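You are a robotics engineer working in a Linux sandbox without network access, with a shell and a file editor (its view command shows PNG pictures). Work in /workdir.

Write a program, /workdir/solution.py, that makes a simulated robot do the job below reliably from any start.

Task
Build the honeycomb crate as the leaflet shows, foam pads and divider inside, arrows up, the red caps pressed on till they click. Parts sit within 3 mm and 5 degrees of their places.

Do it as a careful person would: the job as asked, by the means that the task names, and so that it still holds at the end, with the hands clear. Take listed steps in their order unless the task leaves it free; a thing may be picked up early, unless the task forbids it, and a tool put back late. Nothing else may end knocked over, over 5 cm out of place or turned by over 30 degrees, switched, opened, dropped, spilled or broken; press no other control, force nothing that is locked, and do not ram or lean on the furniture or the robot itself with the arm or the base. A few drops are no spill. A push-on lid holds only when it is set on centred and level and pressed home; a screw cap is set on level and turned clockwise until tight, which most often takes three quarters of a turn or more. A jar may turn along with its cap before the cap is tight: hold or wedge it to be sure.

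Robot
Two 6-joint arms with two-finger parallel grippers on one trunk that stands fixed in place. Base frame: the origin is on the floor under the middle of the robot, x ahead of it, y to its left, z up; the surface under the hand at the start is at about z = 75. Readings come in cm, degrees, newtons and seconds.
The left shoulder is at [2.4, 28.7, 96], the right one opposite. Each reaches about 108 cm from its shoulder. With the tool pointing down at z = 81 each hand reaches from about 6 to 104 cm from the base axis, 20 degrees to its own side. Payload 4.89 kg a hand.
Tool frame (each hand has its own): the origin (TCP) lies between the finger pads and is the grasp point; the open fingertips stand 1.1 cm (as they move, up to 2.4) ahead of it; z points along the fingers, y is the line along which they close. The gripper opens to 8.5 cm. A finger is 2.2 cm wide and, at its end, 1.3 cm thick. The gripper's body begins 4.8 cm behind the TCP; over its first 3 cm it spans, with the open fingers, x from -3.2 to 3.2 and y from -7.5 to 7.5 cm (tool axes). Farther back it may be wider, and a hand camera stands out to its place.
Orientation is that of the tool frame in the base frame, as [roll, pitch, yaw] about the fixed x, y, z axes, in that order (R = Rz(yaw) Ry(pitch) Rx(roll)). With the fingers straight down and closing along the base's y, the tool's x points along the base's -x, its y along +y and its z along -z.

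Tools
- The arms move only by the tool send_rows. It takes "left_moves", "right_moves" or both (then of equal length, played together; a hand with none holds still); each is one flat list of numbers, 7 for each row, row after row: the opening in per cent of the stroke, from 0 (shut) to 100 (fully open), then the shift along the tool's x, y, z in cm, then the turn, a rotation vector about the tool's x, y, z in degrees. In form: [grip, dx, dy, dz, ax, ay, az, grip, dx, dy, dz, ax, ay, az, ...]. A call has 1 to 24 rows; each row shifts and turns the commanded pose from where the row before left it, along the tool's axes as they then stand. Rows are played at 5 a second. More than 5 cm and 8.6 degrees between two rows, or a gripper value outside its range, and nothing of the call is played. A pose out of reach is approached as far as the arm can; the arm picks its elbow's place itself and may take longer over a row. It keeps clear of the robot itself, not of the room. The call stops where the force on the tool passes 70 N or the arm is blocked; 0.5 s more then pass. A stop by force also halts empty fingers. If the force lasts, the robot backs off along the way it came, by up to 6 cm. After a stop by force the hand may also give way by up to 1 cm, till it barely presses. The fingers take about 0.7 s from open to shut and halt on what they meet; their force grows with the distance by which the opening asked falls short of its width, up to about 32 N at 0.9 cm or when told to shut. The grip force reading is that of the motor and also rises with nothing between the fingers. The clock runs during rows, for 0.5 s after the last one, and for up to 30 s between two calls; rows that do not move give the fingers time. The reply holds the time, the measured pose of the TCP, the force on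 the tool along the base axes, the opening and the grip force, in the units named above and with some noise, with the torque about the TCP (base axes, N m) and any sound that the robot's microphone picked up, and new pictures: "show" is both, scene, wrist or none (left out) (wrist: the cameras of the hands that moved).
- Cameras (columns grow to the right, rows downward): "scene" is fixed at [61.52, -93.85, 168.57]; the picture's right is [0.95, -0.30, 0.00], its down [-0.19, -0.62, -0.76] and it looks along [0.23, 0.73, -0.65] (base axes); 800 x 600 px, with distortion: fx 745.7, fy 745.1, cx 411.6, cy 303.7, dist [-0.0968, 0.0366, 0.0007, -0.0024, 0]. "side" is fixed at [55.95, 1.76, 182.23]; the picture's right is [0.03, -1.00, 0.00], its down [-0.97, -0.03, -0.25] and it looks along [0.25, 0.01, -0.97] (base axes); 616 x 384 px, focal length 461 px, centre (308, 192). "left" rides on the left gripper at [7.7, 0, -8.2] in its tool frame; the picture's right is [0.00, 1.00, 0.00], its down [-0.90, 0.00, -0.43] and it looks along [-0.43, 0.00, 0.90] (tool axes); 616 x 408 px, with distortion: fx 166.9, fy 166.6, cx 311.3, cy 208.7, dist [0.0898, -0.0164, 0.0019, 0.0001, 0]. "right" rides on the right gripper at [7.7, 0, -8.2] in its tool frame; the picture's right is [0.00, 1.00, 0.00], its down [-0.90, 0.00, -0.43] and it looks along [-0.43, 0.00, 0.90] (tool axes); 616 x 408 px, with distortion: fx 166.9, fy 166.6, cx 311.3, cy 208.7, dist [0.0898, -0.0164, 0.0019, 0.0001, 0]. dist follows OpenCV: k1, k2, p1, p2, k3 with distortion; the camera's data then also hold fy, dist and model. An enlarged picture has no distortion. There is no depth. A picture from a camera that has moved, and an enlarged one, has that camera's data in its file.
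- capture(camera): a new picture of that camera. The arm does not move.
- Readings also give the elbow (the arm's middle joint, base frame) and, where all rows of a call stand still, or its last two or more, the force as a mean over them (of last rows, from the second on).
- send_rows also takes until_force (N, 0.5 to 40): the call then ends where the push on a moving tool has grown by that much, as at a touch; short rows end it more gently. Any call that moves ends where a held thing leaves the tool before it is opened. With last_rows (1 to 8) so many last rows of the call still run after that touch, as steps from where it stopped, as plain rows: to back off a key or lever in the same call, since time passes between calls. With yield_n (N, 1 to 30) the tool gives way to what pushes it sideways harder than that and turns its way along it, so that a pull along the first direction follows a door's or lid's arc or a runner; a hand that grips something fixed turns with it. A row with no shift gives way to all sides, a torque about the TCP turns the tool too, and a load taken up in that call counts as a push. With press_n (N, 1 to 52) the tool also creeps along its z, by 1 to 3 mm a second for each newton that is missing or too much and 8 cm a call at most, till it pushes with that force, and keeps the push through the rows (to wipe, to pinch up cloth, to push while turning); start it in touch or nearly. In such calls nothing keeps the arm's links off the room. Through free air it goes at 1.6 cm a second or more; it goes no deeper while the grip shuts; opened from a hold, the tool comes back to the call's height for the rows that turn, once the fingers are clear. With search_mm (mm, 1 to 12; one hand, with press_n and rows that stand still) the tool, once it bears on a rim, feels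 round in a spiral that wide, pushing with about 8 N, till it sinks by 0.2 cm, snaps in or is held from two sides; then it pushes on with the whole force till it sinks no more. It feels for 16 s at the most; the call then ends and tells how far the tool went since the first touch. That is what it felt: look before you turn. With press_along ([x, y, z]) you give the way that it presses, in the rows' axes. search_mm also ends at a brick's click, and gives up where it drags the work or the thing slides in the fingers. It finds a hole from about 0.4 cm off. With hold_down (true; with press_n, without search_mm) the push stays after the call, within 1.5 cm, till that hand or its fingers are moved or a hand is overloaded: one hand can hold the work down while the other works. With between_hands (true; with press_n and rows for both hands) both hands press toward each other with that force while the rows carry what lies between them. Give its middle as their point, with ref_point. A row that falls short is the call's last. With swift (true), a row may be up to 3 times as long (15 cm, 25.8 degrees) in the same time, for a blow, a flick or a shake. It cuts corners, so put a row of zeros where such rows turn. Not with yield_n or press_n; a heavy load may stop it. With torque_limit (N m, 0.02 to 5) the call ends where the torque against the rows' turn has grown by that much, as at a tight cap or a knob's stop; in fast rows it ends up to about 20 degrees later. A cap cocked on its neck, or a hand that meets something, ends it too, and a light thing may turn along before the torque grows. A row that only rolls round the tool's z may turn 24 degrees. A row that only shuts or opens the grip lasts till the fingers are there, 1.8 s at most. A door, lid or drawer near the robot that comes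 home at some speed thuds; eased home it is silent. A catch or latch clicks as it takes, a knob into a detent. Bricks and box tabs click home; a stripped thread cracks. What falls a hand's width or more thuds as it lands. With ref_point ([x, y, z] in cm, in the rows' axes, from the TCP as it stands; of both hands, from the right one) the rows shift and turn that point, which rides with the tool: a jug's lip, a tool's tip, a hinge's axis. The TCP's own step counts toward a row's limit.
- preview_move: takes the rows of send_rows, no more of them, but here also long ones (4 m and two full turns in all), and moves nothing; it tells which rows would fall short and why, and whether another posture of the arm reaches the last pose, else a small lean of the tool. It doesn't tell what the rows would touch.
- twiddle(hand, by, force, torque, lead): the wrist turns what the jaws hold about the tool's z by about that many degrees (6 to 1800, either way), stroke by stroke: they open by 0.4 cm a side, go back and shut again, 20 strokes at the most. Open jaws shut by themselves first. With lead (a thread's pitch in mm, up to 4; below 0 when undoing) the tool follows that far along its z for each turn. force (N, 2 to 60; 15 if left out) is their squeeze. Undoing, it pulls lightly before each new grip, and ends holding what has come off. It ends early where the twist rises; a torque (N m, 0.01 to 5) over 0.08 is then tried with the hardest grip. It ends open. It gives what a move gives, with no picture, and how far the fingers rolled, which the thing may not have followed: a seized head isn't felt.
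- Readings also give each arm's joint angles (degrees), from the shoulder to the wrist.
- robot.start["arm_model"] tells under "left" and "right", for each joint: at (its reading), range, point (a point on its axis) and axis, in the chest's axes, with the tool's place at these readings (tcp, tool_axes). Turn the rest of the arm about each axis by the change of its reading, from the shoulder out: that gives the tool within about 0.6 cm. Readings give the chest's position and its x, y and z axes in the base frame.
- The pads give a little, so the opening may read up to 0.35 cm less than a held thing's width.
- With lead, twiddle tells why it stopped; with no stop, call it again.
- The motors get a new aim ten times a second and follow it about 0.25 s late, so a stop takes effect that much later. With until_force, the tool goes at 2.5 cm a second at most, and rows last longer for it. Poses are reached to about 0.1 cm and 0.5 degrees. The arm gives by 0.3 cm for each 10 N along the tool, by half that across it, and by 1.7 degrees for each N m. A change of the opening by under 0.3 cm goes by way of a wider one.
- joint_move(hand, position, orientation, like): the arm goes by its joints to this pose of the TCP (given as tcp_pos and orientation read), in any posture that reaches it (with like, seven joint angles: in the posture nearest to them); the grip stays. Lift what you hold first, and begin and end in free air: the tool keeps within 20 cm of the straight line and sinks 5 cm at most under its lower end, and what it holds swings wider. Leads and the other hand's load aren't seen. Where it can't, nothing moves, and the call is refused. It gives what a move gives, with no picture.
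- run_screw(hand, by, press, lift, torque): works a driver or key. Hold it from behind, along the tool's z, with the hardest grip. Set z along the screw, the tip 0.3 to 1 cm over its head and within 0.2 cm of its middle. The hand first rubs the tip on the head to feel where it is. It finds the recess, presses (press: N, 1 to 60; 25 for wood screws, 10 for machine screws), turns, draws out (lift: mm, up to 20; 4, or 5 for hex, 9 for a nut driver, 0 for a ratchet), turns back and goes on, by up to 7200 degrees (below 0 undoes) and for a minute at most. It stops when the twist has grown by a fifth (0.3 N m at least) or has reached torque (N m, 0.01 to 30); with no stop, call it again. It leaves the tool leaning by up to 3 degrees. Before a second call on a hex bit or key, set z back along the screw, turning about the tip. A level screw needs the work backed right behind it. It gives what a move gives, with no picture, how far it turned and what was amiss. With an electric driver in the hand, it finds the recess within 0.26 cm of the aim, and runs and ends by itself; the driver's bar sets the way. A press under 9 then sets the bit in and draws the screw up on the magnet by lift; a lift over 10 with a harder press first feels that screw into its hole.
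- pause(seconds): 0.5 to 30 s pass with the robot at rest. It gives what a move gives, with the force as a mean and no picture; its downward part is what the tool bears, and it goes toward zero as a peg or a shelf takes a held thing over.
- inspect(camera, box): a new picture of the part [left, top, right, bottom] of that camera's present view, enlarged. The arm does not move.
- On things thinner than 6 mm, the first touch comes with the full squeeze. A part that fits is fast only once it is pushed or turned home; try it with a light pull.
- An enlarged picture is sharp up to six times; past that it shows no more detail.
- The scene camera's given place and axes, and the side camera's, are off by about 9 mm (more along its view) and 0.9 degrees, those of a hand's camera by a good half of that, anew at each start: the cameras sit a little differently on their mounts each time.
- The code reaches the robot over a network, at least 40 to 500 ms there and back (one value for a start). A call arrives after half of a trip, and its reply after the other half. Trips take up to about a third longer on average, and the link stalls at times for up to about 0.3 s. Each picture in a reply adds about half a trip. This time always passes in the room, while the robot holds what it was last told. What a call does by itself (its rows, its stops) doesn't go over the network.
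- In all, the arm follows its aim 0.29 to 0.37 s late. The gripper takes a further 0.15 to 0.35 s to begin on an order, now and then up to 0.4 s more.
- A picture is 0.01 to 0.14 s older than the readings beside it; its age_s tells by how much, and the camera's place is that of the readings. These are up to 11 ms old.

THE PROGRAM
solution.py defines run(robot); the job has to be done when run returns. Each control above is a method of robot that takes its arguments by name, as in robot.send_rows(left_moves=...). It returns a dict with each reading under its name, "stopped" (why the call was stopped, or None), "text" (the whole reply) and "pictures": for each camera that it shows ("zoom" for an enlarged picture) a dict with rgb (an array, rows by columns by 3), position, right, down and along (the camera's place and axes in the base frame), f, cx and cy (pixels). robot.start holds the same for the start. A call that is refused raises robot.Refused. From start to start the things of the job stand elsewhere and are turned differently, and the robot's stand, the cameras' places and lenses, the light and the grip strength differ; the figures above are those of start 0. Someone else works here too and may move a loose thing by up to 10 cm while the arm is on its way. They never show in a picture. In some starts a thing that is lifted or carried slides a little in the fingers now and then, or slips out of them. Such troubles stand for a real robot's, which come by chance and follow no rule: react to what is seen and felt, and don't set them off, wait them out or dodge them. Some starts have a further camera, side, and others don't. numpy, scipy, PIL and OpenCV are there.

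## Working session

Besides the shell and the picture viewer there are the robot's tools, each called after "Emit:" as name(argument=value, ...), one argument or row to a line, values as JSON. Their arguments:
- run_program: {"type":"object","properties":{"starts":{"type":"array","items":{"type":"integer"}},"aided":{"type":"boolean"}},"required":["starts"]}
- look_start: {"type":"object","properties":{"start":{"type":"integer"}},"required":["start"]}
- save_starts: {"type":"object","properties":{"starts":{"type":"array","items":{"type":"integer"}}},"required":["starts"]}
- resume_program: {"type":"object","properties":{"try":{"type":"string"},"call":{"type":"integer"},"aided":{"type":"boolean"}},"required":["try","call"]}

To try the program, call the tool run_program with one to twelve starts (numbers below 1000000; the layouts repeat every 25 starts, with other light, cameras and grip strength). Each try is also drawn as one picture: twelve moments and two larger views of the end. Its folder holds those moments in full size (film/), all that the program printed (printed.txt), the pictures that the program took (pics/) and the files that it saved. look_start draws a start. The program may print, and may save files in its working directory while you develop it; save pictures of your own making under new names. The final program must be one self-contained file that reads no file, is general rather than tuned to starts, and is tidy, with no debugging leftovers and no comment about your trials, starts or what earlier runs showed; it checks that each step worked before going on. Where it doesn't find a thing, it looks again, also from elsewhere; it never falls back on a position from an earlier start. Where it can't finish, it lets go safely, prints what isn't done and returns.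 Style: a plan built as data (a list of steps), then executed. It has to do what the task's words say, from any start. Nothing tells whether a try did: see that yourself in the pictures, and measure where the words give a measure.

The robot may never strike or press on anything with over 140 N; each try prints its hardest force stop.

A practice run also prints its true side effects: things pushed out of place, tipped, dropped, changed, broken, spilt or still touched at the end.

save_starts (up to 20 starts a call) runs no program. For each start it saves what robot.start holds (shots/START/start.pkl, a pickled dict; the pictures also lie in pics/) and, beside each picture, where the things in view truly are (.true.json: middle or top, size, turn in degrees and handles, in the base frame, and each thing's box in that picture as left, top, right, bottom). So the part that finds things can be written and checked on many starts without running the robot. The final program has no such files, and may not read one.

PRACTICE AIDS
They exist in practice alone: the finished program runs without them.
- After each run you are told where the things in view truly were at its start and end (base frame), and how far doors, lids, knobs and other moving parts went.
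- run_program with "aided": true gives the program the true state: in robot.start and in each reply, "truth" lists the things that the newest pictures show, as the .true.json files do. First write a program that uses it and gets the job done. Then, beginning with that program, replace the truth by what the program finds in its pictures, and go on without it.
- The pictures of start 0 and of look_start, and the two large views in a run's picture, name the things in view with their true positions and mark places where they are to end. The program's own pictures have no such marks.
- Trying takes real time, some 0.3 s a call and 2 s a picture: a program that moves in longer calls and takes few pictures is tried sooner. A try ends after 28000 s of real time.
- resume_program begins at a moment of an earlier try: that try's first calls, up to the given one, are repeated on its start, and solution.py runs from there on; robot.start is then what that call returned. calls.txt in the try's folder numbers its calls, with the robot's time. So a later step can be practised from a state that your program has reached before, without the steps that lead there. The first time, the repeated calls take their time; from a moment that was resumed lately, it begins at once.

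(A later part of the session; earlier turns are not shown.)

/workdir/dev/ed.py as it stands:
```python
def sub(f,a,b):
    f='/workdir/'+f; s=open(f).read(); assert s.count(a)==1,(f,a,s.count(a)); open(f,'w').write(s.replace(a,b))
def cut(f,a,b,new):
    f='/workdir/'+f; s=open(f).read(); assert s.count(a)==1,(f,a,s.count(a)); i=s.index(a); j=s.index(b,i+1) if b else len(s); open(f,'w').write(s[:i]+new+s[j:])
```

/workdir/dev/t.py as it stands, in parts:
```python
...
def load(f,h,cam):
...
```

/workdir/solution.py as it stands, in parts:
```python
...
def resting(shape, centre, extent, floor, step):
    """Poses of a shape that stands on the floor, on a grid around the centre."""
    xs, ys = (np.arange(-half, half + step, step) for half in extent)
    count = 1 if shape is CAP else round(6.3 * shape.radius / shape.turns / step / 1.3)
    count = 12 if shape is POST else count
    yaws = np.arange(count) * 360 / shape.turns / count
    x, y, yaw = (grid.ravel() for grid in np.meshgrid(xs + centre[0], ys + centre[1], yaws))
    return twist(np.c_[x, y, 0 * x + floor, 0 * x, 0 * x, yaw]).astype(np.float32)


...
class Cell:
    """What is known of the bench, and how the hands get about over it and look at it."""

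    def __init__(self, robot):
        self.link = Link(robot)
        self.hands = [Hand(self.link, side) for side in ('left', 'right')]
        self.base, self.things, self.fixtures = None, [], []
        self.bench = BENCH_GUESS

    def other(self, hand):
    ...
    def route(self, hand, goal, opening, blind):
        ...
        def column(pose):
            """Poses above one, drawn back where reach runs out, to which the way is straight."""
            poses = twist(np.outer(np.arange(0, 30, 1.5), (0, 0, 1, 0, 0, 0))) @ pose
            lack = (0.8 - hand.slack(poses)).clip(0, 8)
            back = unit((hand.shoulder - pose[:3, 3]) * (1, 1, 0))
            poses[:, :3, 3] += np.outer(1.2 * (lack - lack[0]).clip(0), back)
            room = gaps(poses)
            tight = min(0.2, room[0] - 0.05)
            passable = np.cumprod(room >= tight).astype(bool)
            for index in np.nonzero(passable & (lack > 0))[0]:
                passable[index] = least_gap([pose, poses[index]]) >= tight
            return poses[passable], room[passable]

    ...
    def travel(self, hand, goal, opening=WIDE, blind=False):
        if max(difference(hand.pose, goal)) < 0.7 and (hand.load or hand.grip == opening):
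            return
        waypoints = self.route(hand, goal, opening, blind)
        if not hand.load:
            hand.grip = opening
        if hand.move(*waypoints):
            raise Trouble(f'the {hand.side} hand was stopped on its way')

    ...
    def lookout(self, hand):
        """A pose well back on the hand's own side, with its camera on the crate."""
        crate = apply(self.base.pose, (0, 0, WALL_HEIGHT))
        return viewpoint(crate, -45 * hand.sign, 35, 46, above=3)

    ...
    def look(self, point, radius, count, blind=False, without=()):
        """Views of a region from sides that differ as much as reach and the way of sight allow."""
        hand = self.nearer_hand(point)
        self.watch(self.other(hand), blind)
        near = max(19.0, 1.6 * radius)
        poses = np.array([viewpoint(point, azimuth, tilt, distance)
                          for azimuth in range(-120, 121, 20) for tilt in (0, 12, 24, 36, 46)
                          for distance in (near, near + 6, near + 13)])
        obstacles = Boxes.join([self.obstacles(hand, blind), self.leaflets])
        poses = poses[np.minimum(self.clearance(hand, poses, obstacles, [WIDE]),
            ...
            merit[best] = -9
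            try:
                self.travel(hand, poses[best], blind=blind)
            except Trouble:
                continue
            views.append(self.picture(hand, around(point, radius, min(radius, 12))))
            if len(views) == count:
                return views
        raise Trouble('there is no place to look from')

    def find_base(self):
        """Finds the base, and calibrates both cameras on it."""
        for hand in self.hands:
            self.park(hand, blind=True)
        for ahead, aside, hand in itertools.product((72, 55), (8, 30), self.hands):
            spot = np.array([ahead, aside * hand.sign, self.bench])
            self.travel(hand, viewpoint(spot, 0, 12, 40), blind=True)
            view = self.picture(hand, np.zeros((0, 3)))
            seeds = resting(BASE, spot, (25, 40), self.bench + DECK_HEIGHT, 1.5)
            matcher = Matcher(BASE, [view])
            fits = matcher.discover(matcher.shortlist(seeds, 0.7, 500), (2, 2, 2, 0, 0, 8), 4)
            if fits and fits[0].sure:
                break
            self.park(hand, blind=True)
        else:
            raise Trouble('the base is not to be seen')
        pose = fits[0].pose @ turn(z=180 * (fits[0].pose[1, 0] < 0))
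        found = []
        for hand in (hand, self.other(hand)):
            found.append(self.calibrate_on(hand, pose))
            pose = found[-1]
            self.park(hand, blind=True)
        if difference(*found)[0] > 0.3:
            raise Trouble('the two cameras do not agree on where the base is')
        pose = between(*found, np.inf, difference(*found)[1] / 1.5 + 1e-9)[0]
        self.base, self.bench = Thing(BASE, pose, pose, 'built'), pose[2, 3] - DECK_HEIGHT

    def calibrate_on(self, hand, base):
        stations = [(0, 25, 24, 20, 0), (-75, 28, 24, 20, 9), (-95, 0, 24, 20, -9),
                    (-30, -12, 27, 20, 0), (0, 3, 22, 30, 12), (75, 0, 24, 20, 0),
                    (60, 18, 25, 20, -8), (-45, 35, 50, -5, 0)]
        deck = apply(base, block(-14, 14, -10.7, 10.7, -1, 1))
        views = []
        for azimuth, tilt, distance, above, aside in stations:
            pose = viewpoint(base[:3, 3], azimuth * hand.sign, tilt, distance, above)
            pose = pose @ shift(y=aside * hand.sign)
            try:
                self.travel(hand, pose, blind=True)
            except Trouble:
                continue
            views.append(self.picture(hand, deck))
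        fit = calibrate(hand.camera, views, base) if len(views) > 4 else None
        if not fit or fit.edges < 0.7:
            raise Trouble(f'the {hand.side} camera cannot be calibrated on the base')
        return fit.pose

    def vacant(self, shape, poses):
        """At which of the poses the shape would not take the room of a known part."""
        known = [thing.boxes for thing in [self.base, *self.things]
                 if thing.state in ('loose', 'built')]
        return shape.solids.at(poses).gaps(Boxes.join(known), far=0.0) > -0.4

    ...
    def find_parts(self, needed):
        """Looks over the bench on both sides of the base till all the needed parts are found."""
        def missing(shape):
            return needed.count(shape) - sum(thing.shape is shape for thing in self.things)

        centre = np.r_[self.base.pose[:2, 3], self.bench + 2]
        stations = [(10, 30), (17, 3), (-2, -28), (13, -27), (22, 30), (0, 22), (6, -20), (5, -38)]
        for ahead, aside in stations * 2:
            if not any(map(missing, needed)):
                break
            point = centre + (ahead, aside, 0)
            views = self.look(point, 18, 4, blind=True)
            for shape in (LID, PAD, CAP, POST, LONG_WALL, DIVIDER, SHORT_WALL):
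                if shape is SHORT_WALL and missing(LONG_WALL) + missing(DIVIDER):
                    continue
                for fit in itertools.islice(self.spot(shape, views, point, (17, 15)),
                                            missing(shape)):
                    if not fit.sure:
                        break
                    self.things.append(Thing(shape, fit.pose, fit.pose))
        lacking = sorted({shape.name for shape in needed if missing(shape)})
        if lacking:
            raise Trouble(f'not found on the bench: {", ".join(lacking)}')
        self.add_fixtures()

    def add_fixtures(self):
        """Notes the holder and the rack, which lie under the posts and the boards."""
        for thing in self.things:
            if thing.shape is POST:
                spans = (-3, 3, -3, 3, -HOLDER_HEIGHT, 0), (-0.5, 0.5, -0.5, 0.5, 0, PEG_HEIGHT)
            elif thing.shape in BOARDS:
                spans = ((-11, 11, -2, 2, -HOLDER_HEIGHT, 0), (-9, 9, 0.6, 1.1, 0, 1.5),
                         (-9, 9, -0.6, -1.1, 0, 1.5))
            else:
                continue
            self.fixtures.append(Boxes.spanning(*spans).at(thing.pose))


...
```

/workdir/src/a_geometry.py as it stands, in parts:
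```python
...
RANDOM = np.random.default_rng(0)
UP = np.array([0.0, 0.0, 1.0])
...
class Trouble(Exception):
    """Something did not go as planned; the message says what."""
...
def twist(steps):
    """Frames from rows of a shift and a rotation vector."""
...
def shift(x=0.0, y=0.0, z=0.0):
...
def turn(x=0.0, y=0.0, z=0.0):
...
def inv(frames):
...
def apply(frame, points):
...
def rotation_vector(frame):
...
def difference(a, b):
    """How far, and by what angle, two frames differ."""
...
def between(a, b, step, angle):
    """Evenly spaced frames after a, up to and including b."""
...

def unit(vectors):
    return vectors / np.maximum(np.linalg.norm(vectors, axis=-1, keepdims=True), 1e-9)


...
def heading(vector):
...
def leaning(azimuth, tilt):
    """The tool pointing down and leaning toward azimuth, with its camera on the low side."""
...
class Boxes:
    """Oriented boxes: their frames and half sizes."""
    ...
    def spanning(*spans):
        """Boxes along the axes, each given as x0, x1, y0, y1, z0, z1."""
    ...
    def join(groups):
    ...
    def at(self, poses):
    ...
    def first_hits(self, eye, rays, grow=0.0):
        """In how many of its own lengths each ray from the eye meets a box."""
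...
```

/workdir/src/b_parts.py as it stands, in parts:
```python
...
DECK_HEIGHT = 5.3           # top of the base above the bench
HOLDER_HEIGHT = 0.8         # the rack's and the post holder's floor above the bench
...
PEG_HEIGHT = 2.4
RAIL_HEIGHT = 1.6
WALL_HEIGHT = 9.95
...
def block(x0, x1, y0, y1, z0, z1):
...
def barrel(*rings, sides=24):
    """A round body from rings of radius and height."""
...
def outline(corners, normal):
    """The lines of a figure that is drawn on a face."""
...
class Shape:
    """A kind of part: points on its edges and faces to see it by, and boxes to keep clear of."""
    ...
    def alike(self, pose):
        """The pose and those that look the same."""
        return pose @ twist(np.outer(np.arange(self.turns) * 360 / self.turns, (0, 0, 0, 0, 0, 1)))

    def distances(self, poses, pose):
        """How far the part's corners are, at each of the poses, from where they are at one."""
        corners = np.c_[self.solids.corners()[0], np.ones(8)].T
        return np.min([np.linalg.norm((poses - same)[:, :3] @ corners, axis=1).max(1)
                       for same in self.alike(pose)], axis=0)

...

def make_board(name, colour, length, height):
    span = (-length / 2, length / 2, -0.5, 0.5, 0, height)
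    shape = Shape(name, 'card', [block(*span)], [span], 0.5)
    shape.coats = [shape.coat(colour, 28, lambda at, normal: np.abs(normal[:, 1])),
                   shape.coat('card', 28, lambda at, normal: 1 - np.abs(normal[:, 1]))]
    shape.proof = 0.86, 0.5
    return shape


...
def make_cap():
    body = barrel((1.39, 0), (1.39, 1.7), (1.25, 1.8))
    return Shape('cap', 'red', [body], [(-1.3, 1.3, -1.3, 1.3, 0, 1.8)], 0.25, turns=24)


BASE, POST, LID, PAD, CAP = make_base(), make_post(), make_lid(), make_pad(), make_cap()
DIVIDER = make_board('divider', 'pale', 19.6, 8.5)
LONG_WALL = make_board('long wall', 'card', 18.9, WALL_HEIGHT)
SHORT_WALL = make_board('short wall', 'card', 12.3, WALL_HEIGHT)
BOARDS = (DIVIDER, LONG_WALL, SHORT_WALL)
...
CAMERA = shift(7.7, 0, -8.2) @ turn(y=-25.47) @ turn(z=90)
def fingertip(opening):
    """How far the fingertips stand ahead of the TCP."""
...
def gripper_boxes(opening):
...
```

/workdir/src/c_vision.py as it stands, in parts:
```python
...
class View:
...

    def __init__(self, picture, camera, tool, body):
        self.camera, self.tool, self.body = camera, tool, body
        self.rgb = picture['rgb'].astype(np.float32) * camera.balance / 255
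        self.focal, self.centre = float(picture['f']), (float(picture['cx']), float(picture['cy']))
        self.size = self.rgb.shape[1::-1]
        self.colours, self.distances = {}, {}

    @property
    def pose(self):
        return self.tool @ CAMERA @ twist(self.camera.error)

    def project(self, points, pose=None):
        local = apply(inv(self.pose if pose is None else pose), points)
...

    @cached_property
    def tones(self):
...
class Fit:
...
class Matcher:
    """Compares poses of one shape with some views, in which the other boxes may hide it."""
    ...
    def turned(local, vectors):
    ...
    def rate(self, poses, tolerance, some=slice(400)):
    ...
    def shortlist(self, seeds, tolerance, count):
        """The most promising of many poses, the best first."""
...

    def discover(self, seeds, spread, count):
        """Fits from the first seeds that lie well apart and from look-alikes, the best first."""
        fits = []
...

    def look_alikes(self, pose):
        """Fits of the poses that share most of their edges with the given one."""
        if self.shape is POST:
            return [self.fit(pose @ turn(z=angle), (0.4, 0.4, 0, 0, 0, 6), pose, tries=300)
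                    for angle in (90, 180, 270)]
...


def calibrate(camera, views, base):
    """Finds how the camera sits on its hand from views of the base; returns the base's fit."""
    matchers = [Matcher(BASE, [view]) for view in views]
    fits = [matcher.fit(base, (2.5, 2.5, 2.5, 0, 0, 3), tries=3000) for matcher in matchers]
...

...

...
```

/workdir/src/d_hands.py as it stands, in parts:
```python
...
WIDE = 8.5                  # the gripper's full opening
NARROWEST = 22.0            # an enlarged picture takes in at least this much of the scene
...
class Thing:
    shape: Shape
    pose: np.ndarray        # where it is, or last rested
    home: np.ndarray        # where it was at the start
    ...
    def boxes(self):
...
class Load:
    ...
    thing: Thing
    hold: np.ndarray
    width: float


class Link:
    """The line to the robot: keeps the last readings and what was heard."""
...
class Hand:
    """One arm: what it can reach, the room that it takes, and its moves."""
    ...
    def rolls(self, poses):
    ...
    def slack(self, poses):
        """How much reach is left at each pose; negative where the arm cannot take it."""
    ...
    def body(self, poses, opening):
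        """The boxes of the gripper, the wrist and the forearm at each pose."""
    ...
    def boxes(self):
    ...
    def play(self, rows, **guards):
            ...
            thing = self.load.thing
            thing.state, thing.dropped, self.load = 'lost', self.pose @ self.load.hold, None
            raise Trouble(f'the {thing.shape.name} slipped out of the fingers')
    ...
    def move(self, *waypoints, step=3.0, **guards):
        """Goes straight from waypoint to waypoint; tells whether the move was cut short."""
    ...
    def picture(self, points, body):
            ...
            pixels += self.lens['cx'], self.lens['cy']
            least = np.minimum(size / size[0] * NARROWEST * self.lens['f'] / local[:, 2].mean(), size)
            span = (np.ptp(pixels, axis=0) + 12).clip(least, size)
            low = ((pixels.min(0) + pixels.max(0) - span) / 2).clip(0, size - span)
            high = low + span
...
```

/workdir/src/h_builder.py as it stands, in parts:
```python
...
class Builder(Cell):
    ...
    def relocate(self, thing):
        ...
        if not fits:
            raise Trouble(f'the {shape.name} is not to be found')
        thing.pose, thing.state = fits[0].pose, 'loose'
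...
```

```bash
cd /workdir && cp -r src /tmp/src_v1 && cat > /tmp/e.py <<'E'
exec(open('/workdir/dev/ed.py').read())
# ---- geometry
sub('src/a_geometry.py','''def unit(vectors):''','''def midway(a, b):
    out = a @ turn(*rotation_vector(inv(a) @ b) / 2)
    out[:3, 3] = (a[:3, 3] + b[:3, 3]) / 2
    return out


def lifted(heights):
    return twist(np.outer(heights, (0, 0, 1, 0, 0, 0)))


def spun(count):
    """So many even turns about z."""
    return twist(np.outer(np.arange(count) * 360 / count, (0, 0, 0, 0, 0, 1)))


def unit(vectors):''')
# ---- parts
sub('src/b_parts.py',"return pose @ twist(np.outer(np.arange(self.turns) * 360 / self.turns, (0, 0, 0, 0, 0, 1)))","return pose @ spun(self.turns)")
sub('src/b_parts.py','''    def distances(self, poses, pose):''','''    def tipped(self, pose, x=0, y=0):
        """The pose turned about the part's middle."""
        return pose @ shift(*self.middle) @ turn(x, y) @ shift(*-self.middle)

    def distances(self, poses, pose):''')
sub('src/b_parts.py','''def make_board(name, colour, length, height):
    span = (-length / 2, length / 2, -0.5, 0.5, 0, height)
    shape = Shape(name, 'card', [block(*span)], [span], 0.5)
''','''def arrows():
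    """The lines of the sign that is printed on both faces of a wall."""
    half = [(0.28, 3.7), (0.28, 6.35), (0.88, 6.35)]
    arrow = [*half, (0, 8.15), *[(-x, z) for x, z in half[::-1]]]
    figures = [[(x + aside, z) for x, z in arrow] for aside in (1.1, -1.1)]
    figures += [[(2.08, 2.8), (2.08, 3.33), (-2.08, 3.33), (-2.08, 2.8)]]
    return [line for figure in figures for side in (1, -1)
            for line in outline([(x, 0.5 * side, z) for x, z in figure], (0, side, 0))]


def make_board(name, colour, length, height, lines=()):
    span = (-length / 2, length / 2, -0.5, 0.5, 0, height)
    shape = Shape(name, 'card', [block(*span)], [span], 0.5, lines)
''')
sub('src/b_parts.py',"18.9, WALL_HEIGHT)","18.9, WALL_HEIGHT, arrows())")
sub('src/b_parts.py',"12.3, WALL_HEIGHT)","12.3, WALL_HEIGHT, arrows())")
sub('src/b_parts.py',"""    return Shape('cap', 'red', [body], [(-1.3, 1.3, -1.3, 1.3, 0, 1.8)], 0.25, turns=24)""","""    hole = outline(barrel((0.58, 0), sides=12), -UP)
    return Shape('cap', 'red', [body], [(-1.3, 1.3, -1.3, 1.3, 0, 1.8)], 0.25, hole, turns=24)""")
# ---- hands
cut('src/d_hands.py',"    pose: np.ndarray        # where it is","    @property\n    def boxes(self):\n        return self.shape",'''    pose: np.ndarray        # where it is, or was last known to be
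    home: np.ndarray        # where it was at the start
    state: str = 'loose'    # loose, held, lost or built
    place: np.ndarray = None    # on the base, once it has been built in

''')
sub('src/d_hands.py','''    hold: np.ndarray
    width: float
''','''    hold: np.ndarray
    width: float            # between the fingers
    release: float          # their opening as they let go
''')
sub('src/d_hands.py',"thing.state, thing.dropped, self.load =","thing.state, thing.pose, self.load =")
sub('src/d_hands.py',"""            least = np.minimum(size / size[0] * NARROWEST * self.lens['f'] / local[:, 2].mean(), size)
            span = (np.ptp(pixels, axis=0) + 12).clip(least, size)
""","""            least = size / size[0] * NARROWEST * self.lens['f'] / local[:, 2].mean()
            span = np.minimum(np.maximum(np.ptp(pixels, axis=0) + 12, least), size)
""")
E
python3 /tmp/e.py
cat > src/e_grips.py <<'E'
# ---------------------------------------------------------------- ways to hold the parts

@dataclass
class Grips:
    """Ways to hold a kind of part across one of its widths."""
    width: float            # between the fingers
    opening: float          # of the fingers around it
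    release: float          # of the fingers as they let go
    tools: np.ndarray       # the tool's poses in the part's frame
    costs: np.ndarray       # how poor each of them is


def grips(shape, width, opening, sites, sides=(0, 180), tilts=range(-20, 61, 5), release=None):
    """Each site is a frame to close on, how far the fingertips pass it, and a cost."""
    fan = twist([[0, 0, 0, 0, 180 - tilt, 0] for tilt in tilts])
    tools = np.concatenate([site @ turn(z=side) @ fan @ shift(z=depth - fingertip(width))
                            for site, depth, _ in sites for side in sides])
    costs = np.repeat([cost for _, _, cost in sites], len(sides) * len(fan))
    fits = gripper_boxes(opening).at(tools).gaps(shape.solids) > 0.1
    return Grips(width, opening, release or opening, tools[fits], costs[fits])


def pad_grips():
    sites = [(shift(x, 0, z) @ turn(x=roll), 0, 0.1 * abs(x) + 0.05 * abs(roll) + z)
             for x in (0, 2.5, -2.5, 5, -5) for z in (1.0, 1.2, 1.4)
             for roll in (0, 6, -6, 12, -12)]
    return [grips(PAD, 4.8, 6.6, sites, tilts=range(-25, 46, 5), release=5.5)]


def post_grips():
    """Across two of its flat sides, or, for one that lies on its flanges, across their tips."""
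    square_on = [(turn(z=side) @ shift(0, 0.55, z), depth, 0.15 * (8.2 - z) + 1.8 - depth)
                 for side in (0, -90)
                 for z, depth in ((8.2, 1.8), (7.0, 1.8), (5.5, 1.8), (8.2, 0.5), (5.5, 0.5))]
    diagonal = [(turn(z=-45) @ shift(0, 0.88, z) @ turn(z=90), 0.6, 2.0) for z in (8.2, 6, 4)]
    return [grips(POST, 3.1, 4.8, square_on, tilts=range(-130, 131, 5)),
            grips(POST, 4.15, 5.8, diagonal, tilts=range(-130, 131, 10))]


def board_grips(shape):
    """At the upper edge, or, to turn the board over, at any other."""
    length, _, height = shape.size
    upper = [(shift(x, 0, height - depth), 0, 0.15 * abs(x) + 0.8 * (2.8 - depth))
             for x in (0, 1.2, -1.2, 2.4, -2.4, 3.6, -3.6, 5, -5)
             for depth in (2.8, 2.4, 2.0, 1.6, 1.2)]
    others = [(shift(z=height / 2) @ turn(y=angle) @ shift(share * along, 0, out / 2 - depth),
               0, 2 + 0.8 * (2.4 - depth))
              for angle, along, out in ((90, height, length), (-90, height, length),
                                        (180, length, height), (0, length, height))
              for share in (0, 0.2, -0.2, 0.4, -0.4) for depth in (2.4, 1.3)]
    return [grips(shape, 1.0, 2.0, upper),
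            grips(shape, 1.0, 2.4, others, tilts=range(-70, 71, 10), release=2.0)]


def lid_grips():
    sites = [(shift(x, 0, z), 0, 0.25 * abs(x) + 0.5 * z)
             for x in (0, 2, -2, 4, -4) for z in (2.1, 2.6)]
    return [grips(LID, 4.0, 6.2, sites)]


def cap_grips():
    """From above, or, for one that has fallen over, from any side."""
    above = [(shift(z=1.0), depth, 2 * (0.7 - depth))
             for depth in (0.7, 0.55, 0.4, 0.25, 0.1, -0.05)]
    aslant = [(shift(z=0.9), depth, 2.5 - depth) for depth in (0.8, 0.4, 0.0)]
    tilts = [sign * tilt for sign in (1, -1) for tilt in range(30, 166, 15)]
    return [grips(CAP, 2.8, 4.6, above, range(0, 360, 15), range(-10, 51, 5)),
            grips(CAP, 2.8, 4.6, aslant, range(0, 360, 15), tilts)]


GRIPS = {PAD: pad_grips(), POST: post_grips(), LID: lid_grips(), CAP: cap_grips(),
         **{shape: board_grips(shape) for shape in BOARDS}}


def raised(tools, heights):
    """The tool poses moved in the most upward way in which the fingers slide off a part."""
    closing, ahead = tools[..., :3, 1], tools[..., :3, 2]
    way = unit(UP - closing * closing[..., 2:] - ahead * np.abs(closing[..., 2:]))
    tools = tools.copy()
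    tools[..., :3, 3] += way * np.asarray(heights)[..., None]
    return tools


def hovering(tool, thing):
    """The tool's pose raised till the fingertips are clear of the part."""
    tools = raised(np.tile(tool, (30, 1, 1)), np.arange(30) / 2)
    tips = Boxes.spanning((-1.1, 1.1, -1, 1, -2, 2.4)).at(tools)
    return tools[np.argmax(np.r_[tips.gaps(thing.boxes)[:-1] > 1.9, True])]


def viewpoint(point, azimuth, tilt, distance, above=18):
    """The tool pose whose camera has the point that many degrees above its axis."""
    tool = leaning(azimuth, tilt)
    return shift(*(point - apply(tool @ CAMERA @ turn(x=above), (0, 0, distance)))) @ tool


E
cat > src/f_cell.py <<'E'
# ---------------------------------------------------------------- the work cell: ways and looks

BENCH_GUESS = 75.0
TALLEST = 14.0              # no part on the bench stands higher
ROOM_ON_THE_LEFT = 53.0     # from the base to the room's wall
ROOM_BEHIND = 28.0          # from the base to where the leaflets may stand


def around(point, radius, height=0.0):
    """Points that outline a round region."""
    return np.array(barrel((radius, -height / 2), (radius, height / 2), sides=8)) + point


class Passage:
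    """The room that one hand has for a move, with or without a load."""

    def __init__(self, hand, obstacles, openings, load=None):
        self.hand, self.obstacles, self.openings, self.load = hand, obstacles, set(openings), load

    def gaps(self, poses):
        """The distance from all obstacles at each pose; far below zero out of reach."""
        bodies = [self.hand.body(poses, opening) for opening in self.openings]
        if self.load:
            bodies.append(self.load.thing.shape.solids.at(poses @ self.load.hold))
        gaps = np.min([body.gaps(self.obstacles) for body in bodies], axis=0)
        return np.where(self.hand.slack(poses) > -0.4, gaps, -99.0)

    def least_gap(self, waypoints):
        legs = [between(a, b, 1.5, 4.0) for a, b in zip(waypoints, waypoints[1:])]
        poses = np.concatenate([waypoints[:1], *legs])
        return self.gaps(poses).min() if self.hand.slack(poses).min() > -0.4 else -99.0

    def column(self, pose):
        """Poses above one, drawn back where reach runs out, to which the way is straight."""
        poses = lifted(np.arange(0, 30, 1.5)) @ pose
        lack = (0.8 - self.hand.slack(poses)).clip(0, 8)
        back = unit((self.hand.shoulder - pose[:3, 3]) * (1, 1, 0))
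        poses[:, :3, 3] += np.outer(1.2 * (lack - lack[0]).clip(0), back)
        gaps = self.gaps(poses)
        tight = min(0.2, gaps[0] - 0.3)
        passable = np.cumprod(gaps >= tight).astype(bool)
        for index in np.nonzero(passable & (lack > 0))[0]:
            passable[index] = self.least_gap([pose, poses[index]]) >= tight
        return [(pose, gap) for pose, gap in zip(poses[passable], gaps[passable]) if gap > 0.4]

    def crossing(self, a, b):
        """The straight way between two poses, on which the wrist does not wind past its stop."""
        middle = midway(a, b)
        first, half, last = self.hand.rolls(np.array([a, middle, b]))
        return [a, b] if abs(first - last) < 160 else [
            a, middle @ turn(z=(first + last) / 2 - half), b]

    def detour(self, a, b):
        middle = (a[:3, 3] + b[:3, 3]) / 2 + RANDOM.uniform((-22, -12, -3), (3, 12, 14))
        azimuth = heading(middle - self.hand.shoulder) + RANDOM.uniform(-60, 60)
        return [a, shift(*middle) @ leaning(azimuth, RANDOM.uniform(0, 35)), b]

    def route(self, start, goal):
        """Waypoints that lead up, over and down to the goal: low, short and well clear of all."""
        def cost(waypoints, gap):
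            points = np.array(waypoints)[:, :3, 3]
            length = np.linalg.norm(np.diff(points, axis=0), axis=1).sum()
            return length + 2 * points[:, 2].mean() + 15 * max(0, 2.2 - gap)

        pairs = [([a, b], min(gap_a, gap_b)) for (a, gap_a), (b, gap_b)
                 in itertools.product(self.column(start), self.column(goal))]
        pairs.sort(key=lambda pair: cost(*pair))
        best, lowest = None, np.inf
        for ends, gap in pairs:
            if cost(ends, gap) >= lowest:
                break
            waypoints = self.crossing(*ends)
            gap = self.least_gap(waypoints)
            if gap > 0.4 and cost(ends, gap) < lowest:
                best, lowest = waypoints, cost(ends, gap)
        for index in RANDOM.integers(len(pairs), size=150) if pairs and best is None else ():
            waypoints = self.detour(*pairs[index][0])
            gap = self.least_gap(waypoints)
            if gap > 0.4 and cost(waypoints, gap) < lowest:
                best, lowest = waypoints, cost(waypoints, gap)
        if best is None:
            raise Trouble(f'there is no free way for the {self.hand.side} hand')
        return best + [goal]


class Cell:
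    """What is known of the bench, and how the hands get about over it and look at it."""

    def __init__(self, robot):
        self.link = Link(robot)
        self.hands = [Hand(self.link, side) for side in ('left', 'right')]
        self.base, self.things, self.fixtures = None, [], []
        self.bench = BENCH_GUESS

    def other(self, hand):
        return self.hands[hand is self.hands[0]]

    def nearer_hand(self, point):
        return min(self.hands, key=lambda hand: np.linalg.norm(hand.shoulder - point))

    def solids(self, *without):
        things = [thing for thing in [self.base, *self.things] if thing and thing not in without]
        return self.fixtures + [thing.boxes for thing in things
                                if thing.state in ('loose', 'built')]

    def room(self):
        """The bench, the wall, and all space that a part not yet found may take."""
        lost = [thing for thing in self.things if thing.state == 'lost']
        charted = self.fixtures and not lost
        spans = [(30, 200, -150, 150, 0, self.bench + (0 if charted else TALLEST))]
        for thing in lost:
            x, y, z = thing.middle
            spans += [(x - 12, x + 12, y - 12, y + 12, 0,
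                       min(z + thing.shape.size[2] / 2, self.bench + 22))]
        if self.base:
            spans += [(-50, 200, self.base.pose[1, 3] + ROOM_ON_THE_LEFT, 150, 0, 200)]
        return Boxes.spanning(*spans)

    @property
    def leaflets(self):
        foot = shift(self.base.pose[0, 3] + ROOM_BEHIND, self.base.pose[1, 3], self.bench)
        return Boxes.spanning((0, 30, -90, 28, 0, 40)).at(foot @ turn(y=20))

    def passage(self, hand, *openings):
        obstacles = Boxes.join([self.room(), self.other(hand).boxes, *self.solids()])
        return Passage(hand, obstacles, [round(hand.opening, 1), *openings], hand.load)

    def travel(self, hand, goal, opening=WIDE):
        """Takes the hand to a pose; empty fingers take the opening on the way."""
        opening = hand.grip if hand.load else opening
        if max(difference(hand.pose, goal)) < 0.7 and hand.grip == opening:
            return
        waypoints = self.passage(hand, *[] if hand.load else [opening]).route(hand.pose, goal)
        hand.grip = opening
        if hand.move(*waypoints):
            raise Trouble(f'the {hand.side} hand was stopped on its way')

    def park(self, hand):
        self.travel(hand, shift(52, 32 * hand.sign, self.bench + 33) @ leaning(0, 0))

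    def lookout(self, hand):
        """A pose well back on the hand's own side, with its camera on the crate."""
        crate = apply(self.base.home, (0, 0, WALL_HEIGHT))
        return viewpoint(crate, -45 * hand.sign, 35, 46, above=3)

    def watch(self, hand):
        self.travel(hand, self.lookout(hand))

    def picture(self, hand, points):
        return hand.picture(points, Boxes.join([arm.boxes for arm in self.hands]))

    def look(self, point, radius, count, *without):
        """Views of a region from sides that differ as much as reach and the way of sight allow."""
        hand = self.nearer_hand(point)
        self.watch(self.other(hand))
        near = max(19.0, 1.6 * radius)
        poses = np.array([viewpoint(point, azimuth, tilt, distance)
                          for azimuth in range(-120, 121, 20) for tilt in (0, 12, 24, 36, 46)
                          for distance in (near, near + 6, near + 13)])
        room = self.passage(hand, WIDE).gaps(poses), hand.body(poses, WIDE).gaps(self.leaflets)
        poses = poses[np.min([*room, hand.slack(poses)], axis=0) > 2.5]
        eyes = (poses @ CAMERA)[:, :3, 3]
        rays = unit(eyes - point)
        spots = around(point + UP, radius / 2)[::2]
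        solids = Boxes.join(self.solids(*without))
        merit = np.array([(solids.first_hits(eye, spots - eye) > 1).mean() for eye in eyes])
        merit += rays[:, 2] - 0.012 * np.linalg.norm(eyes - point, axis=1)
        merit += RANDOM.uniform(0, 0.05, len(eyes))
        novelty, views = np.full(len(eyes), 0.55), []
        for _ in range(min(count + 3, len(poses))):
            best = np.argmax(merit + novelty)
            novelty = np.minimum(novelty, np.linalg.norm(rays - rays[best], axis=1))
            merit[best] = -9
            try:
                self.travel(hand, poses[best])
            except Trouble:
                continue
            views.append(self.picture(hand, around(point, radius, min(radius, 12))))
            if len(views) == count:
                return views
        raise Trouble('there is no place to look from')


# ---------------------------------------------------------------- finding the parts

STATIONS = [(10, 30), (17, 3), (-2, -28), (13, -27), (22, 30), (0, 22), (6, -20), (5, -38)]


def resting(shape, centre, extent, floor, step):
    """Poses of a shape that stands on the floor, on a grid around the centre."""
    xs, ys = (np.arange(-half, half + step, step) for half in extent)
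    count = 1 if shape is CAP else round(6.3 * shape.radius / shape.turns / step / 1.3)
    count = 12 if shape is POST else count
    yaws = np.arange(count) * 360 / shape.turns / count
    x, y, yaw = (grid.ravel() for grid in np.meshgrid(xs + centre[0], ys + centre[1], yaws))
    return twist(np.c_[x, y, 0 * x + floor, 0 * x, 0 * x, yaw]).astype(np.float32)


class Finder(Cell):
    """Finds the base and the parts, at the start and whenever one has gone astray."""

    def find_base(self):
        """Finds the base, and calibrates both cameras on it."""
        for hand in self.hands:
            self.park(hand)
        for ahead, aside, hand in itertools.product((72, 55), (8, 30), self.hands):
            spot = np.array([ahead, aside * hand.sign, self.bench])
            self.travel(hand, viewpoint(spot, 0, 12, 40))
            view = self.picture(hand, np.zeros((0, 3)))
            seeds = resting(BASE, spot, (25, 40), self.bench + DECK_HEIGHT, 1.5)
            matcher = Matcher(BASE, [view])
            fits = matcher.discover(matcher.shortlist(seeds, 0.7, 500), (2, 2, 2, 0, 0, 8), 4)
            if fits and fits[0].sure:
                break
            self.park(hand)
        else:
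            raise Trouble('the base is not to be seen')
        found = [fits[0].pose @ turn(z=180 * (fits[0].pose[1, 0] < 0))]
        for hand in (hand, self.other(hand)):
            found.append(self.calibrate_on(hand, found[-1]))
            self.park(hand)
        if difference(*found[1:])[0] > 0.3:
            raise Trouble('the two cameras do not agree on where the base is')
        pose = midway(*found[1:])
        self.base, self.bench = Thing(BASE, pose, pose, 'built'), pose[2, 3] - DECK_HEIGHT

    def calibrate_on(self, hand, base):
        stations = [(0, 25, 24, 20, 0), (-75, 28, 24, 20, 9), (-95, 0, 24, 20, -9),
                    (-30, -12, 27, 20, 0), (0, 3, 22, 30, 12), (75, 0, 24, 20, 0),
                    (60, 18, 25, 20, -8), (-45, 35, 50, -5, 0)]
        deck = apply(base, block(-14, 14, -10.7, 10.7, -1, 1))
        views = []
        for azimuth, tilt, distance, above, aside in stations:
            pose = viewpoint(base[:3, 3], azimuth * hand.sign, tilt, distance, above)
            try:
                self.travel(hand, pose @ shift(y=aside * hand.sign))
            except Trouble:
                continue
            views.append(self.picture(hand, deck))
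        fit = calibrate(hand.camera, views, base) if len(views) > 4 else None
        if not fit or fit.edges < 0.7:
            raise Trouble(f'the {hand.side} camera cannot be calibrated on the base')
        return fit.pose

    def vacant(self, shape, poses):
        """At which of the poses the shape would not take the room of a known part."""
        known = [thing.boxes for thing in [self.base, *self.things]
                 if thing.state in ('loose', 'built')]
        return shape.solids.at(poses).gaps(Boxes.join(known), far=0.0) > -0.4

    def spot(self, shape, views, centre):
        """Yields fits of parts of a shape, not yet known, that stand upright around the centre."""
        held_up = shape is POST or shape in BOARDS
        step = {LID: 1.5, PAD: 1.2, POST: 0.9}.get(shape, 0.7)
        spread = (step * 1.3, step * 1.3, 0, 0, 0, {CAP: 0, POST: 25}.get(shape, 8))
        seeds = resting(shape, centre, (17, 15), self.bench + held_up * HOLDER_HEIGHT, step)
        seeds = Matcher(shape, views, self.solids()).shortlist(seeds, step / 2, 4000)
        while len(seeds):
            matcher = Matcher(shape, views, self.solids())
            seeds = matcher.shortlist(seeds[self.vacant(shape, seeds)], step / 2, 4000)
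            fits = [fit for fit in matcher.discover(seeds, spread, 4)
                    if fit.good and self.vacant(shape, fit.pose)[0]]
            if not fits:
                return
            yield fits[0]

    def stations(self):
        """Points to look at, which together cover the bench on both sides of the base."""
        return [self.base.pose[:3, 3] + (x, y, 2 - DECK_HEIGHT) for x, y in STATIONS]

    def find_parts(self, needed):
        """Looks over the bench till all the needed parts are found."""
        def missing(shape):
            return needed.count(shape) - sum(thing.shape is shape for thing in self.things)

        for point in self.stations() * 2:
            if not any(map(missing, needed)):
                break
            views = self.look(point, 18, 4)
            for shape in (LID, PAD, CAP, POST, LONG_WALL, DIVIDER, SHORT_WALL):
                if shape is SHORT_WALL and missing(LONG_WALL) + missing(DIVIDER):
                    continue
                for fit in itertools.islice(self.spot(shape, views, point), missing(shape)):
                    if not fit.sure:
                        break
                    self.things.append(Thing(shape, fit.pose, fit.pose))
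        lacking = sorted({shape.name for shape in needed if missing(shape)})
        if lacking:
            raise Trouble(f'not found on the bench: {", ".join(lacking)}')
        self.add_fixtures()

    def add_fixtures(self):
        """Notes the holder and the rack, which lie under the posts and the boards."""
        for thing in self.things:
            if thing.shape is POST:
                spans = (-3, 3, -3, 3, -HOLDER_HEIGHT, 0), (-0.5, 0.5, -0.5, 0.5, 0, PEG_HEIGHT)
            elif thing.shape in BOARDS:
                spans = [(-11, 11, -2, 2, -HOLDER_HEIGHT, 0)]
                spans += [(-9, 9, 0.7 * side, 1.2 * side, 0, RAIL_HEIGHT) for side in (1, -1)]
            else:
                continue
            self.fixtures.append(Boxes.spanning(*spans).at(thing.home))

    def strewn(self, shape, centre, count):
        """Random poses in which a part may have come down on what stands around the centre."""
        cells = np.mgrid[-80:80, -80:80].reshape(2, -1).T * 0.5
        eye = np.r_[centre[:2], 1e4]
        rays = np.c_[cells, np.full(len(cells), self.bench - eye[2])]
        depth = Boxes.join(self.solids()).first_hits(eye, rays).clip(max=1)
        relief = (eye[2] + depth * rays[:, 2]).reshape(160, 160).astype(np.float32)
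        sides = twist([[0, 0, 0, x, y, 0] for x, y in
                       ((0, 0), (0, 0), (180, 0), (90, 0), (-90, 0), (0, 90), (0, -90))])
        points = np.r_[shape.points[:50], shape.coats[0][1][:24]] - shape.middle
        batches = []
        for _ in range(count // 10000):
            tilt = unit(RANDOM.normal(size=(10000, 2))) * 60 * RANDOM.uniform(size=(10000, 1)) ** 2
            spot = RANDOM.uniform(-1, 1, (10000, 6)) * (17, 17, 0, 0, 0, 180)
            poses = twist(spot) @ twist(np.pad(tilt, ((0, 0), (3, 1))))
            poses = (poses @ sides[RANDOM.integers(len(sides), size=10000)]).astype(np.float32)
            x, y, z = Matcher.turned(poses, points) + poses[:, :3, 3].T[..., None]
            lifts = np.sort(relief[(2 * x + 80).astype(int), (2 * y + 80).astype(int)] - z)
            poses[:, 2, 3] = lifts[np.arange(10000), -RANDOM.choice((1, 2, 6), 10000)]
            batches.append(shift(*centre[:2]) @ poses @ shift(*-shape.middle))
        return np.concatenate(batches).astype(np.float32)

    def trace(self, shape, views, centre):
        """The fit of a part, not yet known, that lies in any way around the centre; or None."""
        matcher = Matcher(shape, views, self.solids())
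        seeds = matcher.shortlist(self.strewn(shape, centre, 300000), 0.7, 3000)
        seeds = matcher.breed(seeds[self.vacant(shape, seeds)])
        swing = min(30, 70 / shape.radius)
        fits = matcher.discover(seeds, (1, 1, 1, swing, swing, swing), 6)
        fits += itertools.islice(self.spot(shape, views, centre), 1)
        fits = [fit for fit in fits if fit.good and self.vacant(shape, fit.pose)[0]]
        return max(fits, key=Fit.merit, default=None)

    def relocate(self, thing):
        """Looks for a part that has been moved or dropped, first where it was last."""
        shape, last = thing.shape, np.r_[thing.middle[:2], self.bench + 2]
        below = Boxes.join(self.solids()).first_hits(last + 40 * UP, -UP[None])[0]
        last[2] += max(0, 42 - below)
        stations = sorted(self.stations(), key=lambda point: np.linalg.norm(point - last))
        for point in [last, *stations]:
            fit = self.trace(shape, self.look(point, 16, 4), point)
            if not fit:
                continue
            views = self.look(apply(fit.pose, shape.middle), shape.radius + 3, 3)
            matcher = Matcher(shape, views, self.solids())
            swing = min(30, 50 / shape.radius)
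            fit = matcher.fit(fit.pose, (0.8, 0.8, 0.8, swing, swing, swing), tries=3000)
            fit = max([fit, *matcher.look_alikes(fit.pose)], key=Fit.merit)
            if fit.sure:
                thing.pose, thing.state = fit.pose, 'loose'
                if shape in (PAD, DIVIDER) and fit.pose[2, 2] < 0:
                    thing.pose = shape.tipped(fit.pose, 180)
                return
        raise Trouble(f'the {shape.name} is not to be found')


E
cat > /tmp/e.py <<'E'
exec(open('/workdir/dev/ed.py').read())
sub('src/c_vision.py','''    def discover(self, seeds, spread, count):''','''    def breed(self, seeds):
        """Lets each of many rough poses climb toward a better one; the best come first."""
        grain = np.r_[1, 1, 1, np.full(3, 57 / self.shape.radius)]
        middle = shift(*self.shape.middle)
        for tolerance in (0.7, 0.55, 0.4, 0.3, 0.22, 0.16) if len(seeds) else ():
            steps = RANDOM.normal(size=(len(seeds), 12, 6)) * grain * tolerance
            steps[:, 0] = 0
            young = seeds[:, None] @ middle @ twist(steps) @ inv(middle)
            rates = self.rate(young.reshape(-1, 4, 4), tolerance, slice(160)).reshape(-1, 12)
            order = np.argsort(-rates.max(1))[:max(100, len(seeds) // 2)]
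            seeds = young[order, rates.argmax(1)[order]]
        return seeds

    def discover(self, seeds, spread, count):''')
cut('src/c_vision.py',"        if self.shape is POST:\n            return [self.fit(pose @ turn","\n\ndef calibrate(",'''        shape, play = self.shape, (0.3, 0.3, 0.3, 3, 3, 3)
        if shape is POST:
            return [self.fit(other, (0.4, 0.4, 0, 0, 0, 6), pose, 300)
                    for other in pose @ spun(4)[1:]]
        fits = []
        if shape in (PAD, *BOARDS):
            fits += [self.fit(pose, (5, 0.2, 0, 0, 0, 2), pose, 500)]
        if shape in (CAP, LONG_WALL, SHORT_WALL):
            fits += [self.fit(shape.tipped(pose, 180), play, tries=300)]
        return fits
''')
E
python3 /tmp/e.py
```

```text
(no output)
```

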